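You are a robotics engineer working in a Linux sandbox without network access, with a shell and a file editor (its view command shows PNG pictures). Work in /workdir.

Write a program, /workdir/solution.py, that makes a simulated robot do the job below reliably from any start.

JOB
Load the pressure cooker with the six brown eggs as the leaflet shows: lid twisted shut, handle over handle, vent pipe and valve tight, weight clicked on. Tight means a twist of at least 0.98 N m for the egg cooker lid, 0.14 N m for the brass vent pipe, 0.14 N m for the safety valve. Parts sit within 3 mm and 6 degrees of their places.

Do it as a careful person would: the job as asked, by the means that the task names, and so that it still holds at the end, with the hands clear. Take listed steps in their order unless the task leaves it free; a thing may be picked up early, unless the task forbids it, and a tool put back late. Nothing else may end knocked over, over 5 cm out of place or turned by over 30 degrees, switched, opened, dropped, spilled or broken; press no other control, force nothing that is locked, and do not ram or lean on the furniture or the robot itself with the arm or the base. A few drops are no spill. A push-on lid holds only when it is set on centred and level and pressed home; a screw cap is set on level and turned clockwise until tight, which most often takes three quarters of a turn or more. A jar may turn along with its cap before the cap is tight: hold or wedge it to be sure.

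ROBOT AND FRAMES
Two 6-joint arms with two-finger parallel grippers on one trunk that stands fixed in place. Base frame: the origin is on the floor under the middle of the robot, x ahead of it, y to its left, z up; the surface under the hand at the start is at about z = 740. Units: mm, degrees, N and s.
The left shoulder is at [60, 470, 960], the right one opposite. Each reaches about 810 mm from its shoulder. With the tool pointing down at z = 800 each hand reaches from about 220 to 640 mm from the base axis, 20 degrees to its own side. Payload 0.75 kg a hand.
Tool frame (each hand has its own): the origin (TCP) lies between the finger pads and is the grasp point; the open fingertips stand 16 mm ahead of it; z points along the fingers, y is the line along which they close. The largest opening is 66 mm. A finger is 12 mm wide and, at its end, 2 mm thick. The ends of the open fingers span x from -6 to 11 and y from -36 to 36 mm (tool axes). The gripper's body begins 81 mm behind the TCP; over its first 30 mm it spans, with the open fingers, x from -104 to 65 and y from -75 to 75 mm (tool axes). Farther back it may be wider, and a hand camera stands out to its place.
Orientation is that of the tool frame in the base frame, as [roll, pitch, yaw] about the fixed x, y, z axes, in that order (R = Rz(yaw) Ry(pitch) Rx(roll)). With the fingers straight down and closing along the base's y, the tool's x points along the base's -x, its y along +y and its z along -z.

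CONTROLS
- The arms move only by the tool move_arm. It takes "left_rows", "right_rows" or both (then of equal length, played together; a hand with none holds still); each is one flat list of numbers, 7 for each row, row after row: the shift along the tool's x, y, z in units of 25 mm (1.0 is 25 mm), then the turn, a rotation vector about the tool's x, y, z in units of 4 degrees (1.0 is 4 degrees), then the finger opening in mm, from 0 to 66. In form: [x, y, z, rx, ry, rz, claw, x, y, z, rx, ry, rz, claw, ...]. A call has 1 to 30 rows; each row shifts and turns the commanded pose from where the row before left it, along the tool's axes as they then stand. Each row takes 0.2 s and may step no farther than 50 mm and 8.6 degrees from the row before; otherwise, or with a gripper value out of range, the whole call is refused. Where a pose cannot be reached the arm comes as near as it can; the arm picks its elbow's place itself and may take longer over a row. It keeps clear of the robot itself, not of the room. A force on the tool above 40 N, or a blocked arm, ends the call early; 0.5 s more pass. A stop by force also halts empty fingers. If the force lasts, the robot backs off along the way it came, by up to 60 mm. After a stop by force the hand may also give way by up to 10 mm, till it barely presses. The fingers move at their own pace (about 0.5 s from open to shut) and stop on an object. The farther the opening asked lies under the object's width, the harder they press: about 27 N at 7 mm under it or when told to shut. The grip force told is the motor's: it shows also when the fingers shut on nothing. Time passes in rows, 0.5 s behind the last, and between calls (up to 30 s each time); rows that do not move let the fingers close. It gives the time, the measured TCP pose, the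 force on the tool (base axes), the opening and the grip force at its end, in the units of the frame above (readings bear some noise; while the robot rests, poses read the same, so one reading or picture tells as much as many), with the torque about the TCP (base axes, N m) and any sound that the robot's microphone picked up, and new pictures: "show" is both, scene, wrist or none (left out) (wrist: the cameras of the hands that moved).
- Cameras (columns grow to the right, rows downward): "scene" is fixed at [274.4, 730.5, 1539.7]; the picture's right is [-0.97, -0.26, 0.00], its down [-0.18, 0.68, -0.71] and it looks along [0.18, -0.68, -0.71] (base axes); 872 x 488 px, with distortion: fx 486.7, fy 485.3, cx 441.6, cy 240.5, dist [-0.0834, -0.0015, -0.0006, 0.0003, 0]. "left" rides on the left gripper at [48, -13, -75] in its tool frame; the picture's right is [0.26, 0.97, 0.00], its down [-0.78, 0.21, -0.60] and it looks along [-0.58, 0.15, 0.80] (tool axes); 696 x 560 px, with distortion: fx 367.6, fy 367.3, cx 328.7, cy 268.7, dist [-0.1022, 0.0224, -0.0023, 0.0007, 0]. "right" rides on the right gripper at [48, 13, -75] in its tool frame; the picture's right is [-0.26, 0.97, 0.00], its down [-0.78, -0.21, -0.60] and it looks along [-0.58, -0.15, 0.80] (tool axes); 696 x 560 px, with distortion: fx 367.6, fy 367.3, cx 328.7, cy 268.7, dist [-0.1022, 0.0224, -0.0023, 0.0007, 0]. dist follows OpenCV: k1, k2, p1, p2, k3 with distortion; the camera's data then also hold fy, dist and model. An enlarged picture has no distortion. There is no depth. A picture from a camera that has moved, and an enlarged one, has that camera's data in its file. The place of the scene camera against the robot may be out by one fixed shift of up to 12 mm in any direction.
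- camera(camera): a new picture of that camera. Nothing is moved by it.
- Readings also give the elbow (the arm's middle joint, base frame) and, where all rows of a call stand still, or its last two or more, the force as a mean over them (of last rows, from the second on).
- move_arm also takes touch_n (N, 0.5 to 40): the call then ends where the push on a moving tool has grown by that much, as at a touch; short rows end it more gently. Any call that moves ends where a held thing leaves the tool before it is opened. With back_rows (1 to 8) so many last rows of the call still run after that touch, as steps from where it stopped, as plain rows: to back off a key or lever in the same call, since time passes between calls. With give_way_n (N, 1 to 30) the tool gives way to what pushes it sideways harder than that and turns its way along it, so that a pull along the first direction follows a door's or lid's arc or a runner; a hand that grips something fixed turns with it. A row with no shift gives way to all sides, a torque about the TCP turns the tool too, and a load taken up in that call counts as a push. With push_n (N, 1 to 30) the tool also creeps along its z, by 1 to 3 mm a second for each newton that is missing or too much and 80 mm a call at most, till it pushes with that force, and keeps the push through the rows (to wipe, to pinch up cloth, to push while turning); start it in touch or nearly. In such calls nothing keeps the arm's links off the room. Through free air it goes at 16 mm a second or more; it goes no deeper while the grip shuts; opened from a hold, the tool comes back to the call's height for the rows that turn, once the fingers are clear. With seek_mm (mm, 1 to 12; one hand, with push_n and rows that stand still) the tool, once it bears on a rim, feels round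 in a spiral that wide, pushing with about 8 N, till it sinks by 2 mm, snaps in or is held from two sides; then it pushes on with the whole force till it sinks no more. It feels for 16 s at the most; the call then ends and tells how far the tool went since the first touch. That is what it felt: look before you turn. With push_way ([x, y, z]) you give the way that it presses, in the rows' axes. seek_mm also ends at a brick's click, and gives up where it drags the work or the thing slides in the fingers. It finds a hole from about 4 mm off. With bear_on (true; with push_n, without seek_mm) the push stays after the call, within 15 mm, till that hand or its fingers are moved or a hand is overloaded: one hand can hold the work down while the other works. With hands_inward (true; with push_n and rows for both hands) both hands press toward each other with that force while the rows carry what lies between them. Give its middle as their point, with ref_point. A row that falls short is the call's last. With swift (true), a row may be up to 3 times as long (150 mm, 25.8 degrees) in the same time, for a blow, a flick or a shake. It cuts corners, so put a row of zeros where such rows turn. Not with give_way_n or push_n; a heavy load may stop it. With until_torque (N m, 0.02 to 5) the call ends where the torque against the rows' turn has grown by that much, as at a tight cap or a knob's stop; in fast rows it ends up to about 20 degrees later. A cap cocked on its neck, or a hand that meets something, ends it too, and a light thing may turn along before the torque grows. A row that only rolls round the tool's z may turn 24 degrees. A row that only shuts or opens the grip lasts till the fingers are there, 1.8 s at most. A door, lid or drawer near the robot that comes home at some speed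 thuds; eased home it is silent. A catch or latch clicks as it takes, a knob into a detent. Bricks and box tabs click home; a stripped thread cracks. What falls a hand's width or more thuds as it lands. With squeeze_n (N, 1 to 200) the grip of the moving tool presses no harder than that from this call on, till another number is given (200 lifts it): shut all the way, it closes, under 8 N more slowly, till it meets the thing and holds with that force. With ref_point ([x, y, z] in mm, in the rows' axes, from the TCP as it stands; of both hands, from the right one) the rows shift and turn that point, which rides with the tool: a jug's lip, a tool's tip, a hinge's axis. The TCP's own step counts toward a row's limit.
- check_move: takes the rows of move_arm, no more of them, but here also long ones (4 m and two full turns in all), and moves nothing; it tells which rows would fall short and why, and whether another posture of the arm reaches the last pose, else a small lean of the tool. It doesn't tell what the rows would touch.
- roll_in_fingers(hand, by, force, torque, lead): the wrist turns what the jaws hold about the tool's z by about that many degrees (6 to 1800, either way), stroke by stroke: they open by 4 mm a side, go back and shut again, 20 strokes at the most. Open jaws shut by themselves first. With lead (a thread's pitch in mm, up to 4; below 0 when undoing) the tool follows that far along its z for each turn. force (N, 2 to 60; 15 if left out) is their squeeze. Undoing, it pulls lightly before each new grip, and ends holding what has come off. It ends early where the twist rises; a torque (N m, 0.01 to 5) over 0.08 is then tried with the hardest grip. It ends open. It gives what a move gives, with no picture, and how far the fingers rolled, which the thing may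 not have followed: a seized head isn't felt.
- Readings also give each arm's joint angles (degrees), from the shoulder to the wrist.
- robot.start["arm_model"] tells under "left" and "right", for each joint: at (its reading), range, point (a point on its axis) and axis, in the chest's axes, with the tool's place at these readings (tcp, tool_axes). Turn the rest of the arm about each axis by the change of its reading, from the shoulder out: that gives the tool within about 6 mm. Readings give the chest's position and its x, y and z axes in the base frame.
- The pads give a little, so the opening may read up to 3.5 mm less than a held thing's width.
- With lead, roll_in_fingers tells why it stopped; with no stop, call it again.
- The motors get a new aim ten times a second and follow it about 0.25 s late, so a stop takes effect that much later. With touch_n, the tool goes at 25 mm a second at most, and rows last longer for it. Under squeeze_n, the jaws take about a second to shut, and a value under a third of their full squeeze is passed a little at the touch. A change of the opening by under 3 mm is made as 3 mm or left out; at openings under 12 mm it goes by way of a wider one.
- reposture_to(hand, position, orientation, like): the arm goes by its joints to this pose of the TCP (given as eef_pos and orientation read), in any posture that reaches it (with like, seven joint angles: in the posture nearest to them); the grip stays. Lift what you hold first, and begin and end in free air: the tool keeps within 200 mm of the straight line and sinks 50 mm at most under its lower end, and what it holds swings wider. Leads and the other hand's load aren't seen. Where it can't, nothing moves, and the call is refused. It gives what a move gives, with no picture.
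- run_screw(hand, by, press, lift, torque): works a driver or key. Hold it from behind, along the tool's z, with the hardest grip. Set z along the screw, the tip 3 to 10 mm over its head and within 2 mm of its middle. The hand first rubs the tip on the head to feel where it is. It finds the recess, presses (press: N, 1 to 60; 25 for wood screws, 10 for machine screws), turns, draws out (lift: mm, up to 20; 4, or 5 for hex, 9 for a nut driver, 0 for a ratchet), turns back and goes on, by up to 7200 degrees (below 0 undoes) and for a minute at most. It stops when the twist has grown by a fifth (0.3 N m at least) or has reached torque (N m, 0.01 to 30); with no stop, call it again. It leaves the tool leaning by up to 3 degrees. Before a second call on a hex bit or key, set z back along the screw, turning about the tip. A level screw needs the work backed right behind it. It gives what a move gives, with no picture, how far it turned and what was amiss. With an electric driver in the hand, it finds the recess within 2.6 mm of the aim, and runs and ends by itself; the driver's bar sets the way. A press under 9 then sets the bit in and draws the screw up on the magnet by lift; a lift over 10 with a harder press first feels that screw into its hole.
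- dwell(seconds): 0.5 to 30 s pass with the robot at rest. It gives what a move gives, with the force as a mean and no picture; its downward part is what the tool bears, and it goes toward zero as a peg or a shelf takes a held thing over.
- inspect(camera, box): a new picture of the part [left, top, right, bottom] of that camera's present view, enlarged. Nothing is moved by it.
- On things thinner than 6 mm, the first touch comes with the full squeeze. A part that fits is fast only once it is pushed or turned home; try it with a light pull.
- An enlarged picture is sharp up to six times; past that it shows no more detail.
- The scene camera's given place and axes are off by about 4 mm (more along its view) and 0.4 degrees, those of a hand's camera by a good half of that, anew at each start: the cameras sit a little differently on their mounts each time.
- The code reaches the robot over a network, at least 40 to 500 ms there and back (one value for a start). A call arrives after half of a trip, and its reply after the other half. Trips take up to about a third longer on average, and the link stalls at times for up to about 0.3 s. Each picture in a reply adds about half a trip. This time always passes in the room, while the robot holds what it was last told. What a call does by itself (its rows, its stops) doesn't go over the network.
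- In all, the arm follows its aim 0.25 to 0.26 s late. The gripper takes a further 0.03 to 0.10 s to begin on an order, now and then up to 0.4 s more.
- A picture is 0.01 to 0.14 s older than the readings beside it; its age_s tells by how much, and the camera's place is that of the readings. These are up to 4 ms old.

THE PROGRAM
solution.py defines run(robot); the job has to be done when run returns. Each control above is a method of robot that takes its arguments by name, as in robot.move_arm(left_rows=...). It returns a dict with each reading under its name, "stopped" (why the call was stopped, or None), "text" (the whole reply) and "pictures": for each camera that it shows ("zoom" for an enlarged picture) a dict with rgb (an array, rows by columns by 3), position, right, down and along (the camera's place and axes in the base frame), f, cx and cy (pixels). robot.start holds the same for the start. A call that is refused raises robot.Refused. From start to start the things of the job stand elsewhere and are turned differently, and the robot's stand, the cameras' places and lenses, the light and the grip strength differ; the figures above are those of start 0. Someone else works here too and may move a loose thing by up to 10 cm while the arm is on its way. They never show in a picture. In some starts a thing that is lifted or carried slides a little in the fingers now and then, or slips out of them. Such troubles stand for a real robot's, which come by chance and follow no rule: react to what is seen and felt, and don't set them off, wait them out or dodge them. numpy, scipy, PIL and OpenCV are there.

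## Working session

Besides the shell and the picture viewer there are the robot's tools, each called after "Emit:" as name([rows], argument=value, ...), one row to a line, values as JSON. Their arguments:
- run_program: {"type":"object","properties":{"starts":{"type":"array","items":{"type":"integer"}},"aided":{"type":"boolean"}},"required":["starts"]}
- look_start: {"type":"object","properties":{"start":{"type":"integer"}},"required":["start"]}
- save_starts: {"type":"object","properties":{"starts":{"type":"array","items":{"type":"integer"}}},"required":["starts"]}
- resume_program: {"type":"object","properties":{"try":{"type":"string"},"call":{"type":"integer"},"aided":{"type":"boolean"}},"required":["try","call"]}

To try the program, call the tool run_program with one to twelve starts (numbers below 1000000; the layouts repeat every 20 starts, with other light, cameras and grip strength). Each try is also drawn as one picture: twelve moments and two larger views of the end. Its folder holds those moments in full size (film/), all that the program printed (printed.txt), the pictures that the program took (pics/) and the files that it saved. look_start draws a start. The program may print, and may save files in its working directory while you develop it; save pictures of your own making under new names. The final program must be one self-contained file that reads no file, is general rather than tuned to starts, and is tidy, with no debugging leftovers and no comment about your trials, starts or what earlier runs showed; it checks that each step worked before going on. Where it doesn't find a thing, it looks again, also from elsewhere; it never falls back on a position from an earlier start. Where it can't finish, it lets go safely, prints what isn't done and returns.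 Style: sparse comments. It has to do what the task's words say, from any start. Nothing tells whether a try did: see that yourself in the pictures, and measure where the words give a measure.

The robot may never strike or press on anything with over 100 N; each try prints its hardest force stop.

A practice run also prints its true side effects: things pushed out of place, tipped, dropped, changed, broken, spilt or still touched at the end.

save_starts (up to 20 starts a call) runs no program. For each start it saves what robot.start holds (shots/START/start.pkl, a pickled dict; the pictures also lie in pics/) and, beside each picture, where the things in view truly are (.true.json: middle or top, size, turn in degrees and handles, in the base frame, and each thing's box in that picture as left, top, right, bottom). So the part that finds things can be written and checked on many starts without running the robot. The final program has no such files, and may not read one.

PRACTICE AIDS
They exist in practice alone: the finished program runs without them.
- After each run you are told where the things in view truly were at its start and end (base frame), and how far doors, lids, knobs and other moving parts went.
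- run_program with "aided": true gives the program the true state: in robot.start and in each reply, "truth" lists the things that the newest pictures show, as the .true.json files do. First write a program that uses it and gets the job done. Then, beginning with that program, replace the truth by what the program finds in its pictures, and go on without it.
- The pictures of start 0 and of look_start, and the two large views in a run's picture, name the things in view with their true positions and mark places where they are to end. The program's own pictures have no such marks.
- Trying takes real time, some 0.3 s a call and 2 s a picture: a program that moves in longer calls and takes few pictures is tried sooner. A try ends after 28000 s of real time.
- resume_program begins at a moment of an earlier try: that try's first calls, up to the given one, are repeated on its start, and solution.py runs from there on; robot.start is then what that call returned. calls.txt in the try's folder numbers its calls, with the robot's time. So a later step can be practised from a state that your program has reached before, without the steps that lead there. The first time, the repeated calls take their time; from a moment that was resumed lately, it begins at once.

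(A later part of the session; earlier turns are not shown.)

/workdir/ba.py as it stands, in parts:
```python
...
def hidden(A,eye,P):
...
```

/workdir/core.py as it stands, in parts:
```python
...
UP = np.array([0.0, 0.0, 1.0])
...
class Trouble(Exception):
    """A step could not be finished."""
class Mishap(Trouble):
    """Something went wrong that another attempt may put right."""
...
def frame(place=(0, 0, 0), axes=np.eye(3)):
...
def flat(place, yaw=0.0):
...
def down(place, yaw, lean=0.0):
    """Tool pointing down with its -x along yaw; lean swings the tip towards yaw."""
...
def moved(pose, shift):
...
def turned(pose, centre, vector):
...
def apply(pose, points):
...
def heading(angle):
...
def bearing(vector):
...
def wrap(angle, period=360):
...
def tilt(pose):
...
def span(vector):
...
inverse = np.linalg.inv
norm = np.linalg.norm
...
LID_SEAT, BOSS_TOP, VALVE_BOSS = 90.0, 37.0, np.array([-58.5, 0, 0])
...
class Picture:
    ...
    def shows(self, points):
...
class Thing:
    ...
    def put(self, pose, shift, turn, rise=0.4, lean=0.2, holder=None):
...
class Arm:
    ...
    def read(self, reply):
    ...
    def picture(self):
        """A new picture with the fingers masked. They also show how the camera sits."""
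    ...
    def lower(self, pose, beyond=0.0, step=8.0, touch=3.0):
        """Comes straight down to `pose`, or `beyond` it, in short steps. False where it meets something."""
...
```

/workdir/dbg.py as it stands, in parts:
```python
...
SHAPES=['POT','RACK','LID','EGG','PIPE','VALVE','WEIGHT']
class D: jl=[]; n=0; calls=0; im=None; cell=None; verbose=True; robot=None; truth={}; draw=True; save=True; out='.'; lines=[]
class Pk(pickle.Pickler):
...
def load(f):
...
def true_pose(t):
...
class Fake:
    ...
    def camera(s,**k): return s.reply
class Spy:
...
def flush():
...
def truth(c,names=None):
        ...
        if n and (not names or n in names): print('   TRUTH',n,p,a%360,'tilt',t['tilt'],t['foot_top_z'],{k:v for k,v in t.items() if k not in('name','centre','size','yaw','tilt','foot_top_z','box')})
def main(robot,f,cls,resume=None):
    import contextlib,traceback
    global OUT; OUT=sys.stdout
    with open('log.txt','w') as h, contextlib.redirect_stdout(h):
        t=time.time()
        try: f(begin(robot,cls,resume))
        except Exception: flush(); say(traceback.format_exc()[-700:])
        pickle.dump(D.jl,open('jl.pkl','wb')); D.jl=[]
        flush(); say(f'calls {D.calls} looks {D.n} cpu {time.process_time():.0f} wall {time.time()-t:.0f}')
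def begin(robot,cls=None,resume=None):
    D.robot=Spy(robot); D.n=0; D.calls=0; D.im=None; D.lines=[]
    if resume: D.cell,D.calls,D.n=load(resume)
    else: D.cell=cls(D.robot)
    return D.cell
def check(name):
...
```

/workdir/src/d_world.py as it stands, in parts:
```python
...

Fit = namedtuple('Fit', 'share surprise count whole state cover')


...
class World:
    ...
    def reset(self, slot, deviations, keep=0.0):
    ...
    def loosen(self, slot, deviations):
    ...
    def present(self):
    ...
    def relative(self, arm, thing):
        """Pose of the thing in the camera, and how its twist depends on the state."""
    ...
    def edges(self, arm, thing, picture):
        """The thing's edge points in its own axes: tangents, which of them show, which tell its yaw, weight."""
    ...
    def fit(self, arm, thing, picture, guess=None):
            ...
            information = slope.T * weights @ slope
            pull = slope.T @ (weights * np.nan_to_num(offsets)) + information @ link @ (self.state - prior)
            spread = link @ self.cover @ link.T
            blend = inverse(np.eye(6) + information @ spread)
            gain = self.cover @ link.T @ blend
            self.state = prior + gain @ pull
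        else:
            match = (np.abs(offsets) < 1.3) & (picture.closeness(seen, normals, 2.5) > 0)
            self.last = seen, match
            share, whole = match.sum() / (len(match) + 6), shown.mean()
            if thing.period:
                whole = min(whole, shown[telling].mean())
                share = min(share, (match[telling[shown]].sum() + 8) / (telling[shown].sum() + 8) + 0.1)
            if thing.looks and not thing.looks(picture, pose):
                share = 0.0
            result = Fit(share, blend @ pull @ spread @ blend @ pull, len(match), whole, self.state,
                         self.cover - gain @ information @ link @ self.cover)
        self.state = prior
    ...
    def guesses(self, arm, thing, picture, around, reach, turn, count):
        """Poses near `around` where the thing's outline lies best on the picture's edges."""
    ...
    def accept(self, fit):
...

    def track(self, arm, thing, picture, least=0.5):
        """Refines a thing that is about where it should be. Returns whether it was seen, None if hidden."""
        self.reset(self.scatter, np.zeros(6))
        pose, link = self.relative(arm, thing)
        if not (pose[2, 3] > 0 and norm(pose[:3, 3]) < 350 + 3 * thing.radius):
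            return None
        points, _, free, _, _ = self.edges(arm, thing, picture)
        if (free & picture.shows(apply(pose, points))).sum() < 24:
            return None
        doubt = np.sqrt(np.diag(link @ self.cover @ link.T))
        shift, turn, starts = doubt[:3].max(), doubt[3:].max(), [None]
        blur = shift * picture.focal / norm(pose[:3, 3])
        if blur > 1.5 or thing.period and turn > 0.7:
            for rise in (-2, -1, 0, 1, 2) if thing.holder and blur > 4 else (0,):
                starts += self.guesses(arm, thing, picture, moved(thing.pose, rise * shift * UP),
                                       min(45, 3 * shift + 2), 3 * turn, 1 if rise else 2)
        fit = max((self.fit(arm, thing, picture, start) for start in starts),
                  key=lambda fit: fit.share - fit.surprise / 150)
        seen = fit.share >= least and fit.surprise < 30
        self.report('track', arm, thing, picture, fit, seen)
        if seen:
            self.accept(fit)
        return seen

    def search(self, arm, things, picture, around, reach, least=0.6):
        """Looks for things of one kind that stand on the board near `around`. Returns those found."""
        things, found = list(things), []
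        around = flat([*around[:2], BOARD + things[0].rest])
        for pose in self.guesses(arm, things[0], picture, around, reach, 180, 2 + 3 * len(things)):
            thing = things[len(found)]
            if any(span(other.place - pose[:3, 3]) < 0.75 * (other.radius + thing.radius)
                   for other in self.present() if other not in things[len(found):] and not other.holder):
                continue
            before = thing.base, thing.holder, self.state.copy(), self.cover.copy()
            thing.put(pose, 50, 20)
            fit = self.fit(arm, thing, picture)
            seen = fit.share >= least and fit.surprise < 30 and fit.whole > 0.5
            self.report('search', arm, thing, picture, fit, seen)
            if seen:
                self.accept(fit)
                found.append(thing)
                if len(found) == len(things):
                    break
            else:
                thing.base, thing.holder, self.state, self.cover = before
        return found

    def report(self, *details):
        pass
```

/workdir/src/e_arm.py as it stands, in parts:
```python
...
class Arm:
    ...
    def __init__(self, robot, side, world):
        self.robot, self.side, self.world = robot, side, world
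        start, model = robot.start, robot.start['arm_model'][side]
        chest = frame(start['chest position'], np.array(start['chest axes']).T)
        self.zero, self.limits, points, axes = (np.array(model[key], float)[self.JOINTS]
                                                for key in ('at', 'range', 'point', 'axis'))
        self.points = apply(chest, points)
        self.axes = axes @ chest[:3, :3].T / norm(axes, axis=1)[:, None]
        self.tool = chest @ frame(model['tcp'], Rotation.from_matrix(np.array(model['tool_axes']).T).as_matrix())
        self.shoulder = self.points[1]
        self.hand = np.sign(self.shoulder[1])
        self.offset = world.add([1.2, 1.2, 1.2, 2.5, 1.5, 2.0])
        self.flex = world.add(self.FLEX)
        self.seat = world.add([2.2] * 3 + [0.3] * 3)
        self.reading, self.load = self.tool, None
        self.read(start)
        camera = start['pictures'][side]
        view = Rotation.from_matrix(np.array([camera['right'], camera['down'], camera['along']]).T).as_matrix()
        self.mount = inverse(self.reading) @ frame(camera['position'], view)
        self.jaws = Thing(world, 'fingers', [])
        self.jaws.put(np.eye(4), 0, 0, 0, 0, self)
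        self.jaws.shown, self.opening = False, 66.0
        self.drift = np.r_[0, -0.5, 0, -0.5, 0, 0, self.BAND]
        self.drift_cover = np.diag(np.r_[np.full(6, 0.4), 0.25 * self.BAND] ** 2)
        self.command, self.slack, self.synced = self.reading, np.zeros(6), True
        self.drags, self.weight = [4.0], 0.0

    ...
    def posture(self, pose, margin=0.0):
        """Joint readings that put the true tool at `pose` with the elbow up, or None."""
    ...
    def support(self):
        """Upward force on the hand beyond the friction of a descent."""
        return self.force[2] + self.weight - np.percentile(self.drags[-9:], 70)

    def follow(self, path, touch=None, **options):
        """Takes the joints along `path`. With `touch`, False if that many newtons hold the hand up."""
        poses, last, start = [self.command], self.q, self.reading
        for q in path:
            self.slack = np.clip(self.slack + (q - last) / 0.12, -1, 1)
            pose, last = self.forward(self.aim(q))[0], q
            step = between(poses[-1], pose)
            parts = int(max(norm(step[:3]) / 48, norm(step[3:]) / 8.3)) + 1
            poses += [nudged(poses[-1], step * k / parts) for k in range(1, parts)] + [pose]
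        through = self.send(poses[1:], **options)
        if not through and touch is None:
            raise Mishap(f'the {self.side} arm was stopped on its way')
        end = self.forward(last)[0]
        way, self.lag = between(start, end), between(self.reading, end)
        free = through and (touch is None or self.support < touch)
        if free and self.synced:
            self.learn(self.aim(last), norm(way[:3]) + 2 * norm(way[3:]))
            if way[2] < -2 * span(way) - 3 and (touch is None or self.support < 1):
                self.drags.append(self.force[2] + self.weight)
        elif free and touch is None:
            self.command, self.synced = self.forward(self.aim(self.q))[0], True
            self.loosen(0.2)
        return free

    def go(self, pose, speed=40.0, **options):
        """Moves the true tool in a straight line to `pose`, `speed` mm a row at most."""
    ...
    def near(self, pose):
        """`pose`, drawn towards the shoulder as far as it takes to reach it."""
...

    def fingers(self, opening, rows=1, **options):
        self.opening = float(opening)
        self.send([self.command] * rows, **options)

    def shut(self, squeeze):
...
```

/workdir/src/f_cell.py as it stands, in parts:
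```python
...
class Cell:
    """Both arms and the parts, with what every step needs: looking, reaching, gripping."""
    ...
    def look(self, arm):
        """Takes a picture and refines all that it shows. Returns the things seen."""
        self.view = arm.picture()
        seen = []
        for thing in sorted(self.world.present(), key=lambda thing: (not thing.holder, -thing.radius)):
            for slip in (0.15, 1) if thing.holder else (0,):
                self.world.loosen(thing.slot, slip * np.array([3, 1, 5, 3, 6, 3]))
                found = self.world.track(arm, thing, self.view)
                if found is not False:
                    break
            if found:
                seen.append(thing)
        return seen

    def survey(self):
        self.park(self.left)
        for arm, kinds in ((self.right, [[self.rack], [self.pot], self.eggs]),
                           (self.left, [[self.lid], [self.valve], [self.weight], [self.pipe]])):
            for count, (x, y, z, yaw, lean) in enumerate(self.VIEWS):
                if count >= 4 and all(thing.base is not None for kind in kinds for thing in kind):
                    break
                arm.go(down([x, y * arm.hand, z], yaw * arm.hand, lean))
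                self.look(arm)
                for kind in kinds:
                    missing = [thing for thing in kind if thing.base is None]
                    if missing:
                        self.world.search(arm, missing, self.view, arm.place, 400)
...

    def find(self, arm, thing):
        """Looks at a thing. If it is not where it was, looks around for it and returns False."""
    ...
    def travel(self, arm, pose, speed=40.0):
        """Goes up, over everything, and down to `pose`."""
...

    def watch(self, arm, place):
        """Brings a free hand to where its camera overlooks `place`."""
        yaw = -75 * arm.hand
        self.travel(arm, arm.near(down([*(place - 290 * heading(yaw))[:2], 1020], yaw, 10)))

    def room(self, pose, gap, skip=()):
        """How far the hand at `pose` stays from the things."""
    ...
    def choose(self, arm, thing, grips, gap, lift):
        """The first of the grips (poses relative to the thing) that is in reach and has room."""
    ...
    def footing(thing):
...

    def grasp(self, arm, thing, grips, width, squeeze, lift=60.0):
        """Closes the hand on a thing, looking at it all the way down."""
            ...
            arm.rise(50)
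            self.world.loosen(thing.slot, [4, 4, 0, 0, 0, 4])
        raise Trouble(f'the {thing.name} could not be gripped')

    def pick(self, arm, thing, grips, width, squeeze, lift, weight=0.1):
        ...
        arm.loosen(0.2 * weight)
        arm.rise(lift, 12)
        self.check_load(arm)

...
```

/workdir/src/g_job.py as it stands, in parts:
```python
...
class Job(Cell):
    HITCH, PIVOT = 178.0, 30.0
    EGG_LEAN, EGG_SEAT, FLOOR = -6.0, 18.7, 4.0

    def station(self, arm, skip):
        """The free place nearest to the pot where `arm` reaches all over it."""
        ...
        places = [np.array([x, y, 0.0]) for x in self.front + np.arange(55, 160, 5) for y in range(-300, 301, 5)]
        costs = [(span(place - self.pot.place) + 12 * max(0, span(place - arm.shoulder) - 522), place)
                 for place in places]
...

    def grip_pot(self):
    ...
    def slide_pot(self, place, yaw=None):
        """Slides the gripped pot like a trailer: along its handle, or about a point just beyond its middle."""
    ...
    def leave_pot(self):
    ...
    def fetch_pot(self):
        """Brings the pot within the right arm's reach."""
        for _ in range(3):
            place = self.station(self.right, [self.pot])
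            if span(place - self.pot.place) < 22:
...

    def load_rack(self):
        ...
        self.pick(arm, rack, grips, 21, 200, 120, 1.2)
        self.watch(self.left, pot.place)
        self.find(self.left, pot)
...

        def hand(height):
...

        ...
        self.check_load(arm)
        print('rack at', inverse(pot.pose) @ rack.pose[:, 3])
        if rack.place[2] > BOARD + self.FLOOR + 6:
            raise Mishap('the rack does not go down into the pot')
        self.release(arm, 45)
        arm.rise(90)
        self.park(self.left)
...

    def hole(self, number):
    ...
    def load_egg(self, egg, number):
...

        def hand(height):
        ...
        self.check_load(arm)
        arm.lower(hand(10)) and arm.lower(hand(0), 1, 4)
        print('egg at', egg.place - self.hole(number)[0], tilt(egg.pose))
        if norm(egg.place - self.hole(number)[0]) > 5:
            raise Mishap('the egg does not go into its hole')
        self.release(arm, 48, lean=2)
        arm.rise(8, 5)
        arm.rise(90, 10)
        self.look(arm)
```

View /workdir/runs/022_start0/look024.jpg

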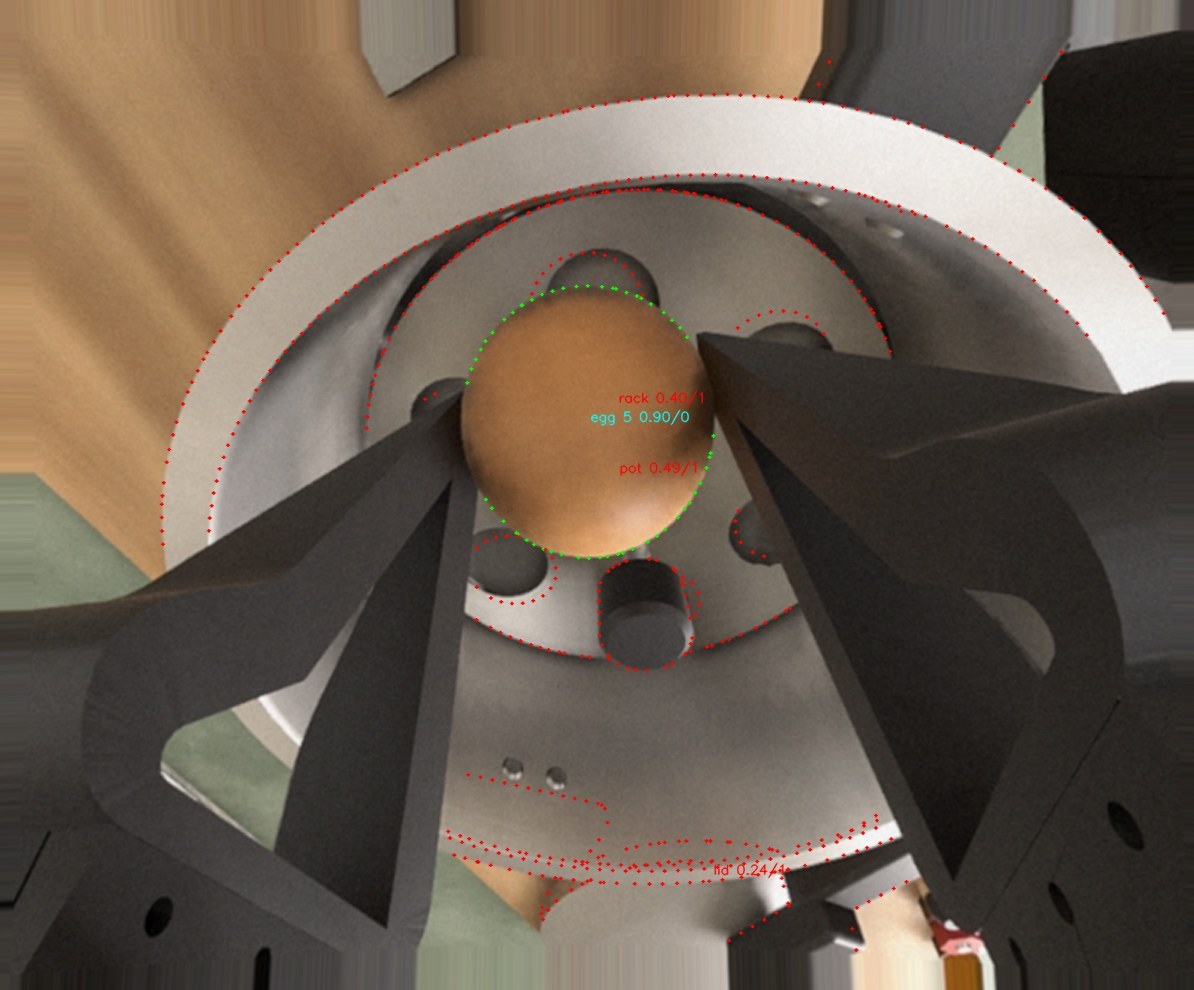

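```bash
cd /workdir; cat build.py; python3 - <<'EOF'
p='src/d_world.py'; s=open(p).read()
a=s.index("    def track("); b=s.index("    def search(")
s=s[:a]+'''    def best_fit(self, arm, thing, picture):
        """The best fit within the estimate's present doubt."""
        self.reset(self.scatter, np.zeros(6))
        pose, link = self.relative(arm, thing)
        doubt = np.sqrt(np.diag(link @ self.cover @ link.T))
        shift, turn, starts = doubt[:3].max(), doubt[3:].max(), [None]
        blur = shift * picture.focal / norm(pose[:3, 3])
        if blur > 1.5 or thing.period and turn > 0.7:
            for rise in (-2, -1, 0, 1, 2) if thing.holder and blur > 4 else (0,):
                starts += self.guesses(arm, thing, picture, moved(thing.pose, rise * shift * UP),
                                       min(45, 3 * shift + 2), 3 * turn, 1 if rise else 2)
        return max((self.fit(arm, thing, picture, start) for start in starts), key=Fit.merit)

    def track(self, arm, thing, picture, least=0.5):
        """Refines a thing that is about where it should be. Returns whether it was seen, None if hidden."""
        pose = inverse(arm.camera) @ thing.pose
        if not (pose[2, 3] > 0 and norm(pose[:3, 3]) < 350 + 3 * thing.radius):
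            return None
        points, _, free, _, _ = self.edges(arm, thing, picture)
        if (free & picture.shows(apply(pose, points))).sum() < 24:
            return None
        fit = self.best_fit(arm, thing, picture)
        if fit.merit() < 0.72 and thing.shown:
            cover = self.cover.copy()
            self.loosen(thing.slot, SLIP if thing.holder else NUDGE)
            wider, self.cover = self.best_fit(arm, thing, picture), cover
            if wider.count >= 40 and wider.merit() > max(0.62, fit.merit() + 0.12):
                fit = wider
        seen = fit.share >= least and fit.surprise < 30
        self.report('track', arm, thing, picture, fit, seen)  # dev
        if seen:
            self.accept(fit)
        return seen

'''+s[b:]
s=s.replace("""Fit = namedtuple('Fit', 'share surprise count whole state cover')
""",'''SLIP, NUDGE = np.array([3, 1, 5, 3, 6, 3]), np.array([4, 4, 0, 0, 0, 4])


class Fit(namedtuple('Fit', 'share surprise count whole state cover')):
    """Share of the visible edge points that match, share of the thing in view, and the estimate it gives."""

    def merit(self):
        return self.share - self.surprise / 150
''')
s=s.replace("            self.last = seen, match\n","            self.last = seen, match  # dev\n")
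s=s.replace("self.report('search', arm, thing, picture, fit, seen)\n","self.report('search', arm, thing, picture, fit, seen)  # dev\n")
s=s.replace("""
    def report(self, *details):
        pass""","")
open(p,'w').write(s)
p='src/f_cell.py'; s=open(p).read()
a=s.index("        seen = []\n"); b=s.index("    def survey")
s=s[:a]+'''        things = sorted(self.world.present(), key=lambda thing: (not thing.holder, -thing.radius))
        for thing in things:
            self.world.loosen(thing.slot, 0.1 * SLIP * bool(thing.holder))
        return [thing for thing in things if self.world.track(arm, thing, self.view)]

'''+s[b:]
s=s.replace("self.world.loosen(thing.slot, [4, 4, 0, 0, 0, 4])","self.world.loosen(thing.slot, NUDGE)")
s=s.replace("""        arm.rise(lift, 12)
""","""        self.note('gripped', thing)  # dev
        arm.rise(lift, 12)
        self.note('lifted', thing)  # dev
""")
open(p,'w').write(s)
p='src/g_job.py'; s=open(p).read()
s=s.replace("        print('rack at', inverse(pot.pose) @ rack.pose[:, 3])\n","        self.note('set down', rack)  # dev\n")
s=s.replace("        print('egg at', egg.place - self.hole(number)[0], tilt(egg.pose))\n","        self.note(f'set down {egg.place - self.hole(number)[0]}', egg)  # dev\n")
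s=s.replace("""        arm.rise(8, 5)
        arm.rise(90, 10)
        self.look(arm)
""","""        self.note('released', egg)  # dev
        self.world.loosen(self.rack.slot, 0.15 * NUDGE)
        arm.rise(8, 5)
        arm.rise(90, 10)
        self.look(arm)
        self.note('left', egg)  # dev
""")
s=s.replace("""        arm.lower(hand(10)) and arm""","""        self.note('over', egg)  # dev
        arm.lower(hand(10)) and arm""")
open(p,'w').write(s)
p='dbg.py'; s=open(p).read()
s=s.replace("def main(robot","""def note(c,tag,thing):
    flush(); line=f'   NOTE {tag}: {thing.name} est {thing.place} yaw {thing.yaw%360:.1f} tilt {tilt(thing.pose):.1f} {np.degrees(thing.pose[:2,2])}'
    if D.truth and D.notes:
        r=D.robot.camera(camera='scene'); T=[(norm(p-thing.place),p,a,t) for t in r['truth'] for n,p,a in [true_pose(t)] if n and thing.name.startswith(n)]
        if T: _,p,a,t=min(T,key=lambda x:x[0]); line+=f' | true {p} yaw {a%360:.0f} tilt {t["tilt"]} z {t["foot_top_z"]} '+str({k:v for k,v in t.items() if k not in('name','centre','size','yaw','tilt','foot_top_z','box')} or '')
    print(line)
Cell.note=note
def main(robot""")
s=s.replace("class D: ","class D: notes=True; ")
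s=s.replace("D.robot=Spy(robot);","D.robot=Spy(robot); D.truth=robot.start.get('truth');")
open(p,'w').write(s)
EOF
python3 build.py; cat > solution.py <<'EOF'
import sys; sys.path.insert(0,'/workdir')
from dbg import *
def job(c):
    c.survey(); check('survey'); c.fetch_pot(); check('pot'); c.load_rack(); check('rack')
    eggs=sorted(c.eggs,key=lambda e:-span(e.place-c.right.shoulder))
    for k,e in enumerate(eggs):
        c.load_egg(e,k); check(f'egg{k}')
    truth(c)
def run(robot): main(robot,job,Job)
EOF
```

```text
import glob,sys
open('/workdir/core.py','w').write(''.join(open(f).read() for f in sorted(glob.glob('/workdir/src/*.py'))))
```

Emit:
run_program(starts=[26], aided=true)

```text
start 26: the program ran to its end; ended at 540 s after 329 calls; force stops 0; side effects: none; picture: runs/023_start26/film.png
truly, at the start (base frame, mm): egg rack middle [570.0, -275.0, 797.0], turned -90.0 degrees; brown egg middle [433.0, -270.0, 785.0], turned -90.0 degrees; brown egg middle [433.0, -335.0, 785.0], turned -90.0 degrees; brown egg middle [433.0, -400.0, 785.0], turned -90.0 degrees; brown egg middle [371.0, -270.0, 785.0], turned -90.0 degrees; brown egg middle [371.0, -335.0, 785.0], turned -90.0 degrees; brown egg middle [371.0, -400.0, 785.0], turned -90.0 degrees; egg cooker lid middle [502.0, 237.0, 779.0], turned -55.0 degrees; brass vent pipe middle [380.0, 370.0, 777.0], turned -90.0 degrees; safety valve middle [380.0, 305.0, 768.0], turned -90.0 degrees; whistle weight middle [380.0, 240.0, 770.0], turned -90.0 degrees; egg cooker pot middle [508.0, -51.0, 802.0], turned -50.0 degrees; cooker parts board middle [500.0, -20.0, 754.0], turned -90.0 degrees
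truly, at the end (base frame, mm): egg rack middle [440.0, -111.0, 801.0], turned -106.0 degrees; brown egg middle [424.0, -167.0, 791.0], turned 30.0 degrees; brown egg middle [480.0, -153.0, 791.0], turned -90.0 degrees; brown egg middle [496.0, -97.0, 791.0], turned -31.0 degrees; brown egg middle [455.0, -55.0, 791.0], turned -123.0 degrees; brown egg middle [399.0, -70.0, 791.0], turned -76.0 degrees; brown egg middle [383.0, -125.0, 791.0], turned -60.0 degrees; egg cooker lid middle [502.0, 237.0, 779.0], turned -55.0 degrees; brass vent pipe middle [380.0, 370.0, 777.0], turned -90.0 degrees; safety valve middle [380.0, 305.0, 768.0], turned -90.0 degrees; whistle weight middle [380.0, 240.0, 770.0], turned -90.0 degrees; egg cooker pot middle [406.0, -145.0, 802.0], turned -45.0 degrees; cooker parts board middle [500.0, -20.0, 754.0], turned -90.0 degrees
calls 329 looks 56 cpu 27 wall 571
```

```bash
cd /workdir; grep -E "NOTE|TRUTH|checkp" runs/023_start26/log.txt | sed 's/  */ /g' | cut -c1-190
```

```text
== checkpoint survey call 19
== checkpoint pot call 38
 NOTE gripped: rack est [ 571.5 -276.2 752.1] yaw 30.0 tilt 0.1 [-0.1 0. ] | true [ 570. -275. 752.] yaw 270 tilt 0 z [752.0, 842.0] 
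 NOTE lifted: rack est [ 571.1 -277.7 859.7] yaw 29.9 tilt 1.0 [0.9 0.2] | true [ 570. -277. 858.] yaw 270 tilt 1 z [858.0, 951.0] 
 NOTE set down: rack est [ 441.9 -112.5 755.9] yaw 14.2 tilt 0.1 [0. 0.1] | true [ 440. -111. 756.] yaw 254 tilt 0 z [756.0, 846.0] 
== checkpoint rack call 83
 NOTE gripped: egg 5 est [ 434.9 -271.5 785.1] yaw 1.6 tilt 0.0 [ 0. -0.] | true [ 433. -270. 785.] yaw 0 tilt 0 z [757.0, 814.0] 
 NOTE lifted: egg 5 est [ 436.1 -271.1 830. ] yaw 1.4 tilt 0.2 [-0.1 0.1] | true [ 434. -270. 831.] yaw 0 tilt 1 z [803.0, 859.0] 
 NOTE over: egg 5 est [ 425.8 -167.3 848.1] yaw 121.4 tilt 1.0 [0.3 1. ] | true [ 424. -166. 849.] yaw 0 tilt 1 z [820.0, 877.0] 
 NOTE set down [ 0.1 -0.6 -1.4]: egg 5 est [ 426.2 -169.3 790.8] yaw 121.1 tilt 1.3 [0.6 1.2] | true [ 424. -167. 792.] yaw 0 tilt 1 z [763.0, 820.0] 
 NOTE released: egg 5 est [ 426.2 -169.3 790.8] yaw 121.1 tilt 0.0 [0. 0.] | true [ 425. -167. 791.] yaw 0 tilt 1 z [763.0, 819.0] 
 NOTE left: egg 5 est [ 426.4 -168.9 790.2] yaw 121.0 tilt 0.7 [-0.6 -0.3] | true [ 425. -167. 791.] yaw 0 tilt 1 z [763.0, 819.0] 
== checkpoint egg0 call 124
 NOTE gripped: egg 1 est [ 434.7 -336.6 785.1] yaw 359.9 tilt 0.0 [ 0. -0.] | true [ 433. -335. 785.] yaw 0 tilt 1 z [757.0, 813.0] 
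 NOTE lifted: egg 1 est [ 435.6 -336.7 830. ] yaw 360.0 tilt 0.2 [-0.1 -0.1] | true [ 434. -335. 830.] yaw 0 tilt 1 z [802.0, 858.0] 
 NOTE over: egg 1 est [ 483.7 -157.1 844.7] yaw 359.5 tilt 2.4 [-1.3 2. ] | true [ 482. -156. 845.] yaw 0 tilt 1 z [817.0, 874.0] 
 NOTE set down [-1. 0.4 -1.9]: egg 1 est [ 481.4 -154.3 790.4] yaw 359.3 tilt 2.2 [-1.1 1.9] | true [ 480. -153. 791.] yaw 0 tilt 1 z [763.0, 820.0] 
 NOTE released: egg 1 est [ 481.4 -154.3 790.4] yaw 359.3 tilt 0.0 [0. 0.] | true [ 480. -153. 791.] yaw 0 tilt 1 z [763.0, 819.0] 
 NOTE left: egg 1 est [ 481.8 -154.3 790.1] yaw 359.4 tilt 0.6 [0.2 0.6] | true [ 480. -153. 791.] yaw 0 tilt 1 z [763.0, 819.0] 
== checkpoint egg1 call 164
 NOTE gripped: egg 3 est [ 434.6 -401.6 785.2] yaw 1.3 tilt 0.0 [ 0. -0.] | true [ 433. -400. 785.] yaw 0 tilt 0 z [757.0, 813.0] 
 NOTE lifted: egg 3 est [ 436. -401.8 828.8] yaw 1.2 tilt 0.1 [0. 0.1] | true [ 435. -400. 829.] yaw 0 tilt 0 z [801.0, 857.0] 
 NOTE over: egg 3 est [497.8 -97.6 846.3] yaw 59.7 tilt 2.1 [-2. -0.8] | true [496. -96. 847.] yaw 0 tilt 1 z [819.0, 875.0] 
 NOTE set down [-0.5 0.6 -2.1]: egg 3 est [497.2 -98.5 790.2] yaw 59.9 tilt 1.9 [-1.7 -0.7] | true [496. -96. 792.] yaw 0 tilt 1 z [764.0, 820.0] 
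 NOTE released: egg 3 est [497.2 -98.5 790.2] yaw 59.9 tilt 0.0 [0. 0.] | true [496. -97. 791.] yaw 0 tilt 1 z [763.0, 820.0] 
 NOTE left: egg 3 est [497.2 -98.8 789.6] yaw 59.8 tilt 0.0 [-0. -0.] | true [496. -97. 791.] yaw 0 tilt 1 z [763.0, 820.0] 
== checkpoint egg2 call 206
 NOTE gripped: egg 6 est [ 373.1 -271.7 784.9] yaw 0.2 tilt 0.0 [-0. 0.] | true [ 371. -270. 785.] yaw 0 tilt 0 z [757.0, 813.0] 
 NOTE lifted: egg 6 est [ 374.7 -271.8 829.8] yaw 359.8 tilt 0.5 [-0.4 0.2] | true [ 373. -270. 830.] yaw 0 tilt 0 z [802.0, 859.0] 
 NOTE over: egg 6 est [456.3 -57. 847. ] yaw 329.2 tilt 2.0 [ 0.1 -2. ] | true [455. -55. 848.] yaw 0 tilt 1 z [820.0, 876.0] 
 NOTE set down [-0.4 -0.5 -2.9]: egg 6 est [457. -57.7 789.4] yaw 328.9 tilt 2.3 [-0.5 -2.3] | true [456. -55. 791.] yaw 0 tilt 0 z [763.0, 819.0] 
 NOTE released: egg 6 est [457. -57.7 789.4] yaw 328.9 tilt 0.0 [0. 0.] | true [455. -55. 791.] yaw 0 tilt 0 z [763.0, 819.0] 
 NOTE left: egg 6 est [456.5 -57.2 789.2] yaw 328.6 tilt 0.7 [-0.6 0.4] | true [455. -55. 791.] yaw 0 tilt 3 z [762.0, 820.0] 
== checkpoint egg3 call 248
 NOTE gripped: egg 4 est [ 372.9 -336.5 785.1] yaw 1.9 tilt 0.0 [-0. 0.] | true [ 371. -335. 785.] yaw 0 tilt 0 z [757.0, 813.0] 
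 NOTE lifted: egg 4 est [ 375.3 -336.9 828.5] yaw 1.3 tilt 0.4 [-0.3 0.2] | true [ 373. -336. 828.] yaw 0 tilt 0 z [800.0, 856.0] 
 NOTE over: egg 4 est [402.9 -71.1 849.5] yaw 15.1 tilt 2.2 [ 1. -2.] | true [401. -69. 851.] yaw 0 tilt 1 z [822.0, 879.0] 
 NOTE set down [ 0.3 -0.6 -1.5]: egg 4 est [401.2 -72. 790.8] yaw 15.2 tilt 2.2 [ 1.4 -1.6] | true [399. -70. 792.] yaw 0 tilt 0 z [764.0, 820.0] 
 NOTE released: egg 4 est [401.2 -72. 790.8] yaw 15.2 tilt 0.0 [0. 0.] | true [399. -70. 791.] yaw 0 tilt 1 z [763.0, 819.0] 
 NOTE left: egg 4 est [400.9 -71.9 789.3] yaw 15.1 tilt 0.5 [-0.3 0.4] | true [399. -70. 791.] yaw 0 tilt 1 z [763.0, 819.0] 
== checkpoint egg4 call 288
 NOTE gripped: egg 2 est [ 372.9 -401.5 785.1] yaw 0.7 tilt 0.0 [-0. -0.] | true [ 371. -400. 785.] yaw 0 tilt 0 z [757.0, 813.0] 
 NOTE lifted: egg 2 est [ 373.1 -401.6 830.5] yaw 0.6 tilt 0.2 [-0.2 -0.1] | true [ 371. -400. 831.] yaw 0 tilt 2 z [802.0, 860.0] 
 NOTE over: egg 2 est [ 385.4 -128.8 845.4] yaw 30.6 tilt 0.1 [ 0. -0.1] | true [ 383. -127. 846.] yaw 0 tilt 2 z [817.0, 875.0] 
 NOTE set down [ 1.1 -0. 0.5]: egg 2 est [ 386.3 -127.6 792.7] yaw 30.4 tilt 0.7 [-0.6 -0.5] | true [ 385. -125. 794.] yaw 0 tilt 3 z [765.0, 823.0] 
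 NOTE released: egg 2 est [ 386.3 -127.6 792.7] yaw 30.4 tilt 0.0 [0. 0.] | true [ 383. -125. 791.] yaw 0 tilt 2 z [762.0, 820.0] 
 NOTE left: egg 2 est [ 385.1 -127.7 790.3] yaw 30.4 tilt 1.0 [-1. 0.] | true [ 383. -125. 791.] yaw 0 tilt 2 z [762.0, 820.0] 
== checkpoint egg5 call 328
 TRUTH rack [ 440. -111. 756.] 254.0 tilt 0 [756.0, 846.0] {}
 TRUTH egg [ 424. -167. 791.] 0 tilt 1 [763.0, 819.0] {}
 TRUTH egg [ 480. -153. 791.] 0 tilt 1 [763.0, 819.0] {}
 TRUTH egg [496. -97. 791.] 0 tilt 1 [763.0, 820.0] {}
 TRUTH egg [455. -55. 791.] 0 tilt 3 [762.0, 820.0] {}
 TRUTH egg [399. -70. 791.] 0 tilt 1 [763.0, 819.0] {}
 TRUTH egg [ 383. -125. 791.] 0 tilt 2 [762.0, 820.0] {}
 TRUTH lid [549.9 270.6 752. ] 215.0 tilt 0 [752.0, 806.0] {}
 TRUTH vent pipe [380. 370. 764.] 0 tilt 0 [756.0, 798.0] {}
 TRUTH safety valve [380. 305. 764.] 270.0 tilt 0 [756.0, 780.0] {}
 TRUTH weight [380. 240. 752.] 0 tilt 0 [752.0, 788.0] {}
 TRUTH pot [ 440.3 -110.7 752. ] 225.0 tilt 0 [752.0, 852.0] {}
```

View /workdir/runs/023_start26/film.png

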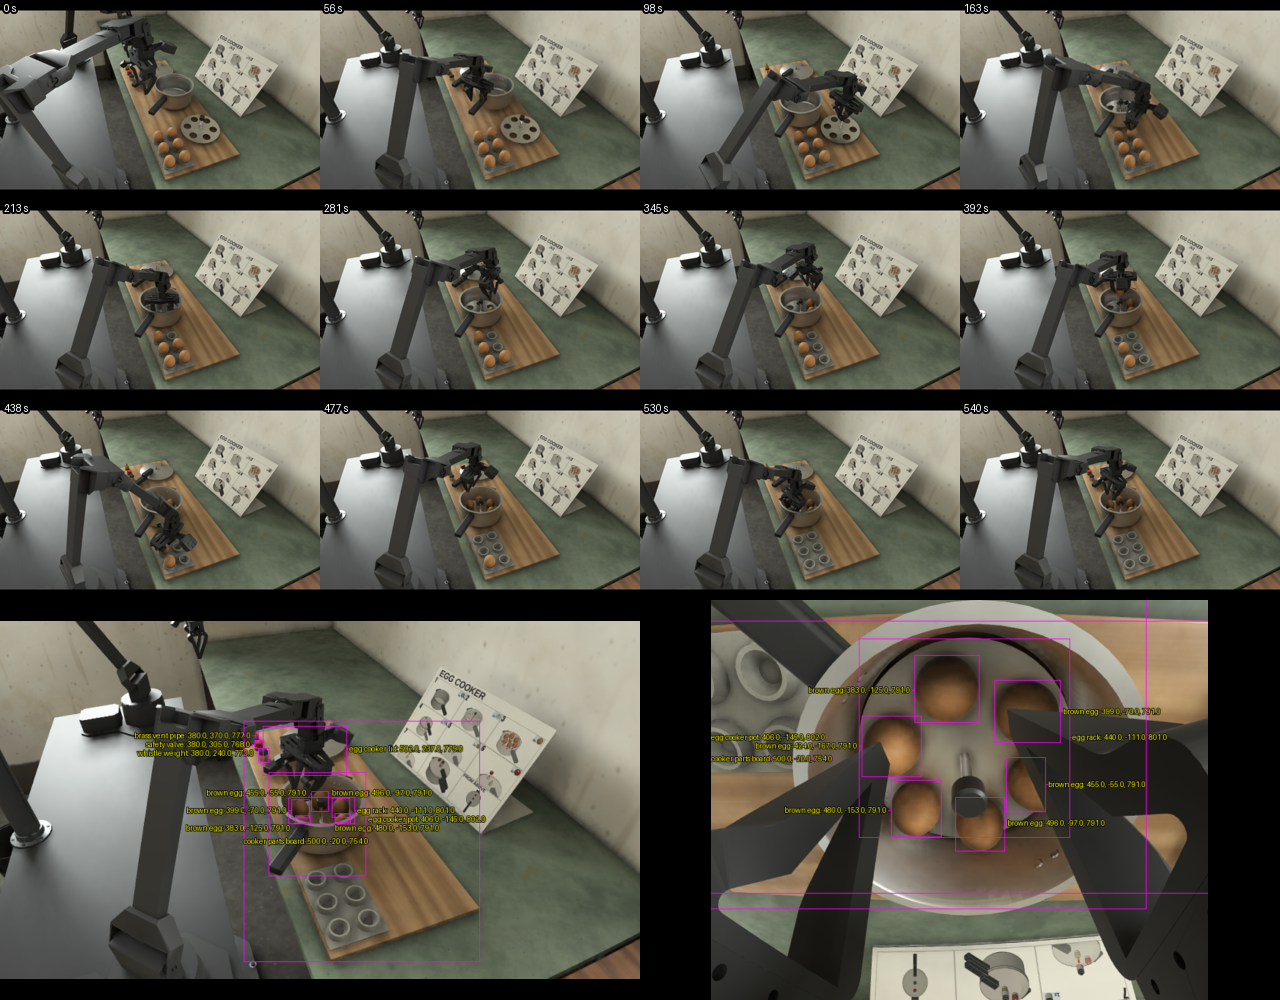

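```bash
cd /workdir
python3 - <<'EOF'
p='src/e_arm.py'; s=open(p).read()
s=s.replace("self.drags, self.weight = [4.0], 0.0","self.drags = [4.0]")
s=s.replace("return self.force[2] + self.weight - np.percentile(self.drags[-9:], 70)","return self.force[2] - np.percentile(self.drags[-9:], 70)")
s=s.replace("self.drags.append(self.force[2] + self.weight)","self.drags.append(self.force[2])")
s=s.replace("""    def fingers(self, opening""","""    def take(self, thing, heft):
        \"\"\"From now on the hand bears a thing of about `heft` newtons.\"\"\"
        self.load, self.held_gap, self.unloaded = thing, self.gap, (self.drags, heft)
        self.drags = [np.median(self.drags[-9:]) - heft]
        self.loosen(0.2 * heft)

    def unload(self):
        self.load, (self.drags, heft) = None, self.unloaded
        self.loosen(0.2 * heft)

    def fingers(self, opening""")
open(p,'w').write(s)

p='src/f_cell.py'; s=open(p).read()
a=s.index("    def grasp(")
s=s[:a]+'''    def reach(self, arm, thing, grips, gap, lift):
        """Brings the open fingers round a thing, looking at it on the way down."""
        for _ in range(5):
            grip = self.choose(arm, thing, grips, gap, lift)
            arm.opening = 66.0
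            self.travel(arm, arm.near(moved(self.footing(thing) @ grip, 85 * UP)))
            if not self.find(arm, thing):
                continue
            arm.opening = gap
            arm.go(moved(self.footing(thing) @ grip, 45 * UP), 20)
            if not self.find(arm, thing):
                continue
            if arm.lower(self.footing(thing) @ grip):
                return
            arm.rise(50)
            self.world.loosen(thing.slot, NUDGE)
        raise Trouble(f'the hand does not get to the {thing.name}')

    def grasp(self, arm, thing, grips, width, squeeze, lift=60.0):
        gap = min(66, width + 16)
        self.reach(arm, thing, grips, gap, lift)
        arm.shut(squeeze)
        if abs(arm.gap - width) > 4:
            arm.fingers(gap)
            self.world.loosen(thing.slot, NUDGE)
            raise Mishap(f'the grip on the {thing.name} missed')

    def pick(self, arm, thing, grips, width, squeeze, lift, heft=0.3):
        self.grasp(arm, thing, grips, width, squeeze, lift)
        thing.put(inverse(arm.pose) @ thing.pose, 1.5, 2, 1.5, 2, arm)
        arm.take(thing, heft)
        self.note('gripped', thing)  # dev
        arm.rise(lift, 12)
        self.check_load(arm)
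        self.note('lifted', thing)  # dev

    def check_load(self, arm):
        if arm.load not in self.look(arm) and arm.load not in self.look(arm):
            raise Mishap(f'the {arm.load.name} does not sit well in the hand')

    def release(self, arm, opening, shift=1.5, turn=2.0, rise=1.5, lean=0.3):
        """Opens the hand on a thing that has been set down."""
        thing = arm.load
        thing.put(flat(thing.place, thing.yaw), shift, turn, rise, lean)
        arm.unload()
        arm.fingers(opening, 3)
'''
s=s.replace('''    def watch(self, arm, place):
        """Brings a free hand to where its camera overlooks `place`."""
        yaw = -75 * arm.hand
        self.travel(arm, arm.near(down([*(place - 290 * heading(yaw))[:2], 1020], yaw, 10)))
''','''    def watch(self, arm, place, yaw, away=290, height=1020):
        """Brings a free hand to where its camera overlooks `place` along `yaw`."""
        arm.opening = 66.0
        self.travel(arm, arm.near(down([*(place - away * heading(yaw))[:2], height], yaw, 10)))
''')
open(p,'w').write(s)

p='src/g_job.py'; s=open(p).read()
s=s.replace("EGG_LEAN, EGG_SEAT, FLOOR = -6.0, 18.7, 4.0","EGG_LEAN, EGG_SEAT, FLOOR = -6.0, 17.2, 4.0\n    TWIST, LEVER = 26.0, 150.0")
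s=s.replace("self.release(arm, 48, lean=2)","self.release(arm, 50, lean=2)")
s=s.replace("self.watch(self.left, pot.place)","self.watch(self.left, pot.place, -75)")
s=s.replace("def station(self, arm, skip):","def station(self, arm, reach, skip):").replace("arm.shoulder) - 522)","arm.shoulder) - reach)").replace("self.station(self.right, [self.pot])","self.station(self.right, 522, [self.pot])")
s=s.replace("        self.release(arm, 45)\n","        self.release(arm, 45)\n")
s+='''
    def lift_lid(self):
        """Lifts the lid and slides the pot over to the left arm."""
        place = self.station(self.left, 535, [self.pot, self.lid, self.rack, *self.eggs])
        self.grip_pot()
        grips = [down([65, 0, 40.5], 0, lean) @ frame([-3, 0, -12]) for lean in (15, 25)]
        self.pick(self.left, self.lid, grips, 27.5, 200, 150, 5)
        self.slide_pot(place, bearing(self.right.shoulder - place) + 25)
        self.leave_pot()

    def set_lid(self):
        arm, lid, pot = self.left, self.lid, self.pot
        self.watch(self.right, pot.place, pot.yaw + 150, 250, 980)
        self.find(self.right, pot)

        def hand(height):
            return flat(pot.place + (LID_SEAT + height) * UP, pot.yaw + self.TWIST) @ inverse(lid.local)

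        arm.go(arm.near(hand(65)), 20)
        arm.go(hand(40), 8)
        self.check_load(arm)
        self.look(self.right)
        self.note('over', lid)  # dev
        arm.lower(hand(17))
        self.look(self.right)
        self.note('close', lid)  # dev
        arm.lower(hand(0), 6, 5)
        self.note('set down', lid)  # dev
        self.release(arm, 50, 1.5, 1.5, 3, 1.5)
        arm.rise(70, 10)
        self.look(self.right)
        self.look(arm)
        self.note('released', lid)  # dev
        self.note('released', pot)  # dev

    def twist(self):
        """How far the lid's handle still stands from the pot's."""
        return wrap(self.lid.yaw - self.pot.yaw)

    def turn_lid(self):
        arm, lid, pot = self.right, self.lid, self.pot
        ears = [down([-117, 0, 82], 0, lean) @ frame([-3, 0, -13]) for lean in (25, 35)]
        self.grasp(self.left, pot, ears, 56, 200, 45)
        self.reach(arm, lid, [down([self.LEVER, 0, 36], 180, lean) for lean in (0, 12, 24)], 44, 45)
        start, centre, turn = arm.pose, pot.place, self.twist() - 2 + np.degrees(8 / self.LEVER)
        self.note('ready', lid)  # dev
        for part in np.arange(1, 6) / 5:
            arm.follow([arm.posture(turned(start, centre, -(part - k) * turn * UP)) for k in (0.15, 0.1, 0.05, 0)], touch=-np.inf)
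            self.note('turning', lid)  # dev
            self.note('turning', pot)  # dev
        lid.put(flat(pot.place + LID_SEAT * UP, pot.yaw + 2), 3, 4, 1)
        self.world.loosen(pot.slot, NUDGE)
        arm.fingers(66)
        self.left.fingers(66, 2)
        self.left.rise(70)
        arm.rise(60)
        self.look(arm)
        self.note('turned', lid)  # dev
        self.note('turned', pot)  # dev
'''
open(p,'w').write(s)
EOF
python3 build.py; cat > solution.py <<'EOF'
import sys; sys.path.insert(0,'/workdir')
from dbg import *
def job(c):
    c.lift_lid(); check('lifted'); c.set_lid(); check('lidon'); c.turn_lid(); check('turned')
    truth(c)
def run(robot): main(robot,job,Job,'/workdir/runs/023_start26/ck_egg5.pkl')
EOF
cat > t10.py <<'EOF'
from dbg import *
D.robot=Fake(None)
c,_,_=load('runs/023_start26/ck_egg5.pkl')
place=c.station(c.left,535,[c.pot,c.lid,c.rack,*c.eggs]); yaw=bearing(c.right.shoulder-place)+25; print(place,yaw)
grips = [down([65, 0, 40.5], 0, lean) @ frame([-3, 0, -12]) for lean in (15, 25)]
g=c.choose(c.left,c.lid,grips,43,150); print(g[:3,3],c.left.posture(c.lid.pose@g))
c.pot.put(flat(place,yaw),1,1); c.lid.put(flat(place+90*UP,yaw+26),1,1)
for h in (0,40,65): print('set',c.left.posture(moved(c.lid.pose@g,h*UP)))
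for lean in (15,25,35):
    p=c.pot.pose@down([-117, 0, 82], 0, lean) @ frame([-3, 0, -13]); print('ear',lean,c.left.posture(p),c.room(p,66,[c.pot]),c.room(p,56,[c.pot]),c.room(p,66))
for lean in (0,12,24):
    p=c.lid.pose@down([150,0,36],180,lean); print('push',lean,c.right.posture(p,8),c.right.posture(moved(p,45*UP),4),c.room(p,44))
c.lid.put(flat(place+90*UP,yaw),1,1)
for t,z in ((c.weight,41),(c.valve,19),(c.pipe,19)):
    print(t.name,[round(c.room(c.footing(t)@down([0,0,z],y),44,[t])) for y in range(0,360,30)])
EOF
python3 t10.py
```

```text
[426.  80. 752.] -98.63479935643151
[64.8  0.  52.9] [  22.8   44.9   71.3   14.7   73.1 -126.6]
set [ 46.6  43.5  55.9   8.2  68.4 -28.4]
set [ 46.6  42.3  50.3   7.9  75.1 -27.6]
set [ 46.6  42.4  45.5   7.8  79.8 -27. ]
ear 15 [ 28.8  27.9  93.7  18.5  55.4 -79.8] 6.981657950815617 5.527941402418179 5.40596978523622
ear 25 [ 24.5  27.3  97.5  32.1  53.1 -93. ] 8.440127338609102 7.0579006526341885 5.135737001738772
ear 35 [  20.4   28.1  100.4   45.9   53.7 -106.8] 9.072290152879418 7.8416873794845685 5.0
push 0 [ 44.   54.   38.1   2.3  88.3 -59.9] None 7.999999999999943
push 12 [ 40.2  47.9  50.5  13.5  77.4 -65.7] [ 40.2  46.8  43.9  13.3  84.9 -64.2] 8.0
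push 24 [ 36.4  44.6  59.2  26.3  69.8 -74.6] [ 36.4  42.5  54.3  25.5  76.2 -71.7] 7.999999999999943
weight [0, 1, 3, 10, 11, 5, 0, 0, 2, 2, -1, 2]
safety valve [18, 17, 31, 40, 29, 17, 18, 18, 29, 13, 13, 17]
vent pipe [17, 17, 26, 35, 25, 17, 17, 17, 28, 35, 27, 17]
```

Emit:
resume_program(try="023_start26", call=328, aided=true)

```text
start 26: the program ran to its end; ended at 597 s after 30 calls; force stops 0; side effects: pc pot is still touched; pc lid is still touched; picture: runs/024_start26/film.png
truly, at the start (base frame, mm): egg rack middle [570.0, -275.0, 797.0], turned -90.0 degrees; brown egg middle [433.0, -270.0, 785.0], turned -90.0 degrees; brown egg middle [433.0, -335.0, 785.0], turned -90.0 degrees; brown egg middle [433.0, -400.0, 785.0], turned -90.0 degrees; brown egg middle [371.0, -270.0, 785.0], turned -90.0 degrees; brown egg middle [371.0, -335.0, 785.0], turned -90.0 degrees; brown egg middle [371.0, -400.0, 785.0], turned -90.0 degrees; egg cooker lid middle [502.0, 237.0, 779.0], turned -55.0 degrees; brass vent pipe middle [380.0, 370.0, 777.0], turned -90.0 degrees; safety valve middle [380.0, 305.0, 768.0], turned -90.0 degrees; whistle weight middle [380.0, 240.0, 770.0], turned -90.0 degrees; egg cooker pot middle [508.0, -51.0, 802.0], turned -50.0 degrees; cooker parts board middle [500.0, -20.0, 754.0], turned -90.0 degrees
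truly, at the end (base frame, mm): egg rack middle [446.0, 69.0, 801.0], turned -52.0 degrees; brown egg middle [504.0, 77.0, 791.0], turned -36.0 degrees; brown egg middle [468.0, 122.0, 791.0], turned 23.0 degrees; brown egg middle [410.0, 114.0, 791.0], turned -69.0 degrees; brown egg middle [424.0, 15.0, 791.0], turned -7.0 degrees; egg cooker lid middle [503.0, 240.0, 922.0], turned -55.0 degrees; brass vent pipe middle [380.0, 370.0, 777.0], turned -90.0 degrees; cooker parts board middle [500.0, -20.0, 754.0], turned -90.0 degrees; egg cooker pot middle [454.0, 21.0, 802.0], turned 9.0 degrees; cooker leaflet middle [886.0, -40.0, 873.0], turned -84.0 degrees
(robot,cls,resume))
         ~^^^^^^^^^^^^^^^^^^^^^^^^^
  File "solution.py", line 4, in job
    c.lift_lid(); check('lifted'); c.set_lid(); check('lidon'); c.turn_lid(); check('turned')
    ~~~~~~~~~~^^
  File "/workdir/core.py", line 1147, in lift_lid
    self.slide_pot(place, bearing(self.right.shoulder - place) + 25)
    ~~~~~~~~~~~~~~^^^^^^^^^^^^^^^^^^^^^^^^^^^^^^^^^^^^^^^^^^^^^^^^^^
  File "/workdir/core.py", line 1052, in slide_pot
    move(np.zeros(3), wrap(bearing(way) - pot.yaw, 180))
    ~~~~^^^^^^^^^^^^^^^^^^^^^^^^^^^^^^^^^^^^^^^^^^^^^^^^
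  File "/workdir/core.py", line 1043, in move
    raise Mishap('the pot cannot be slid that way')
core.Mishap: the pot cannot be slid that way

calls 358 looks 61 cpu 3 wall 122
```

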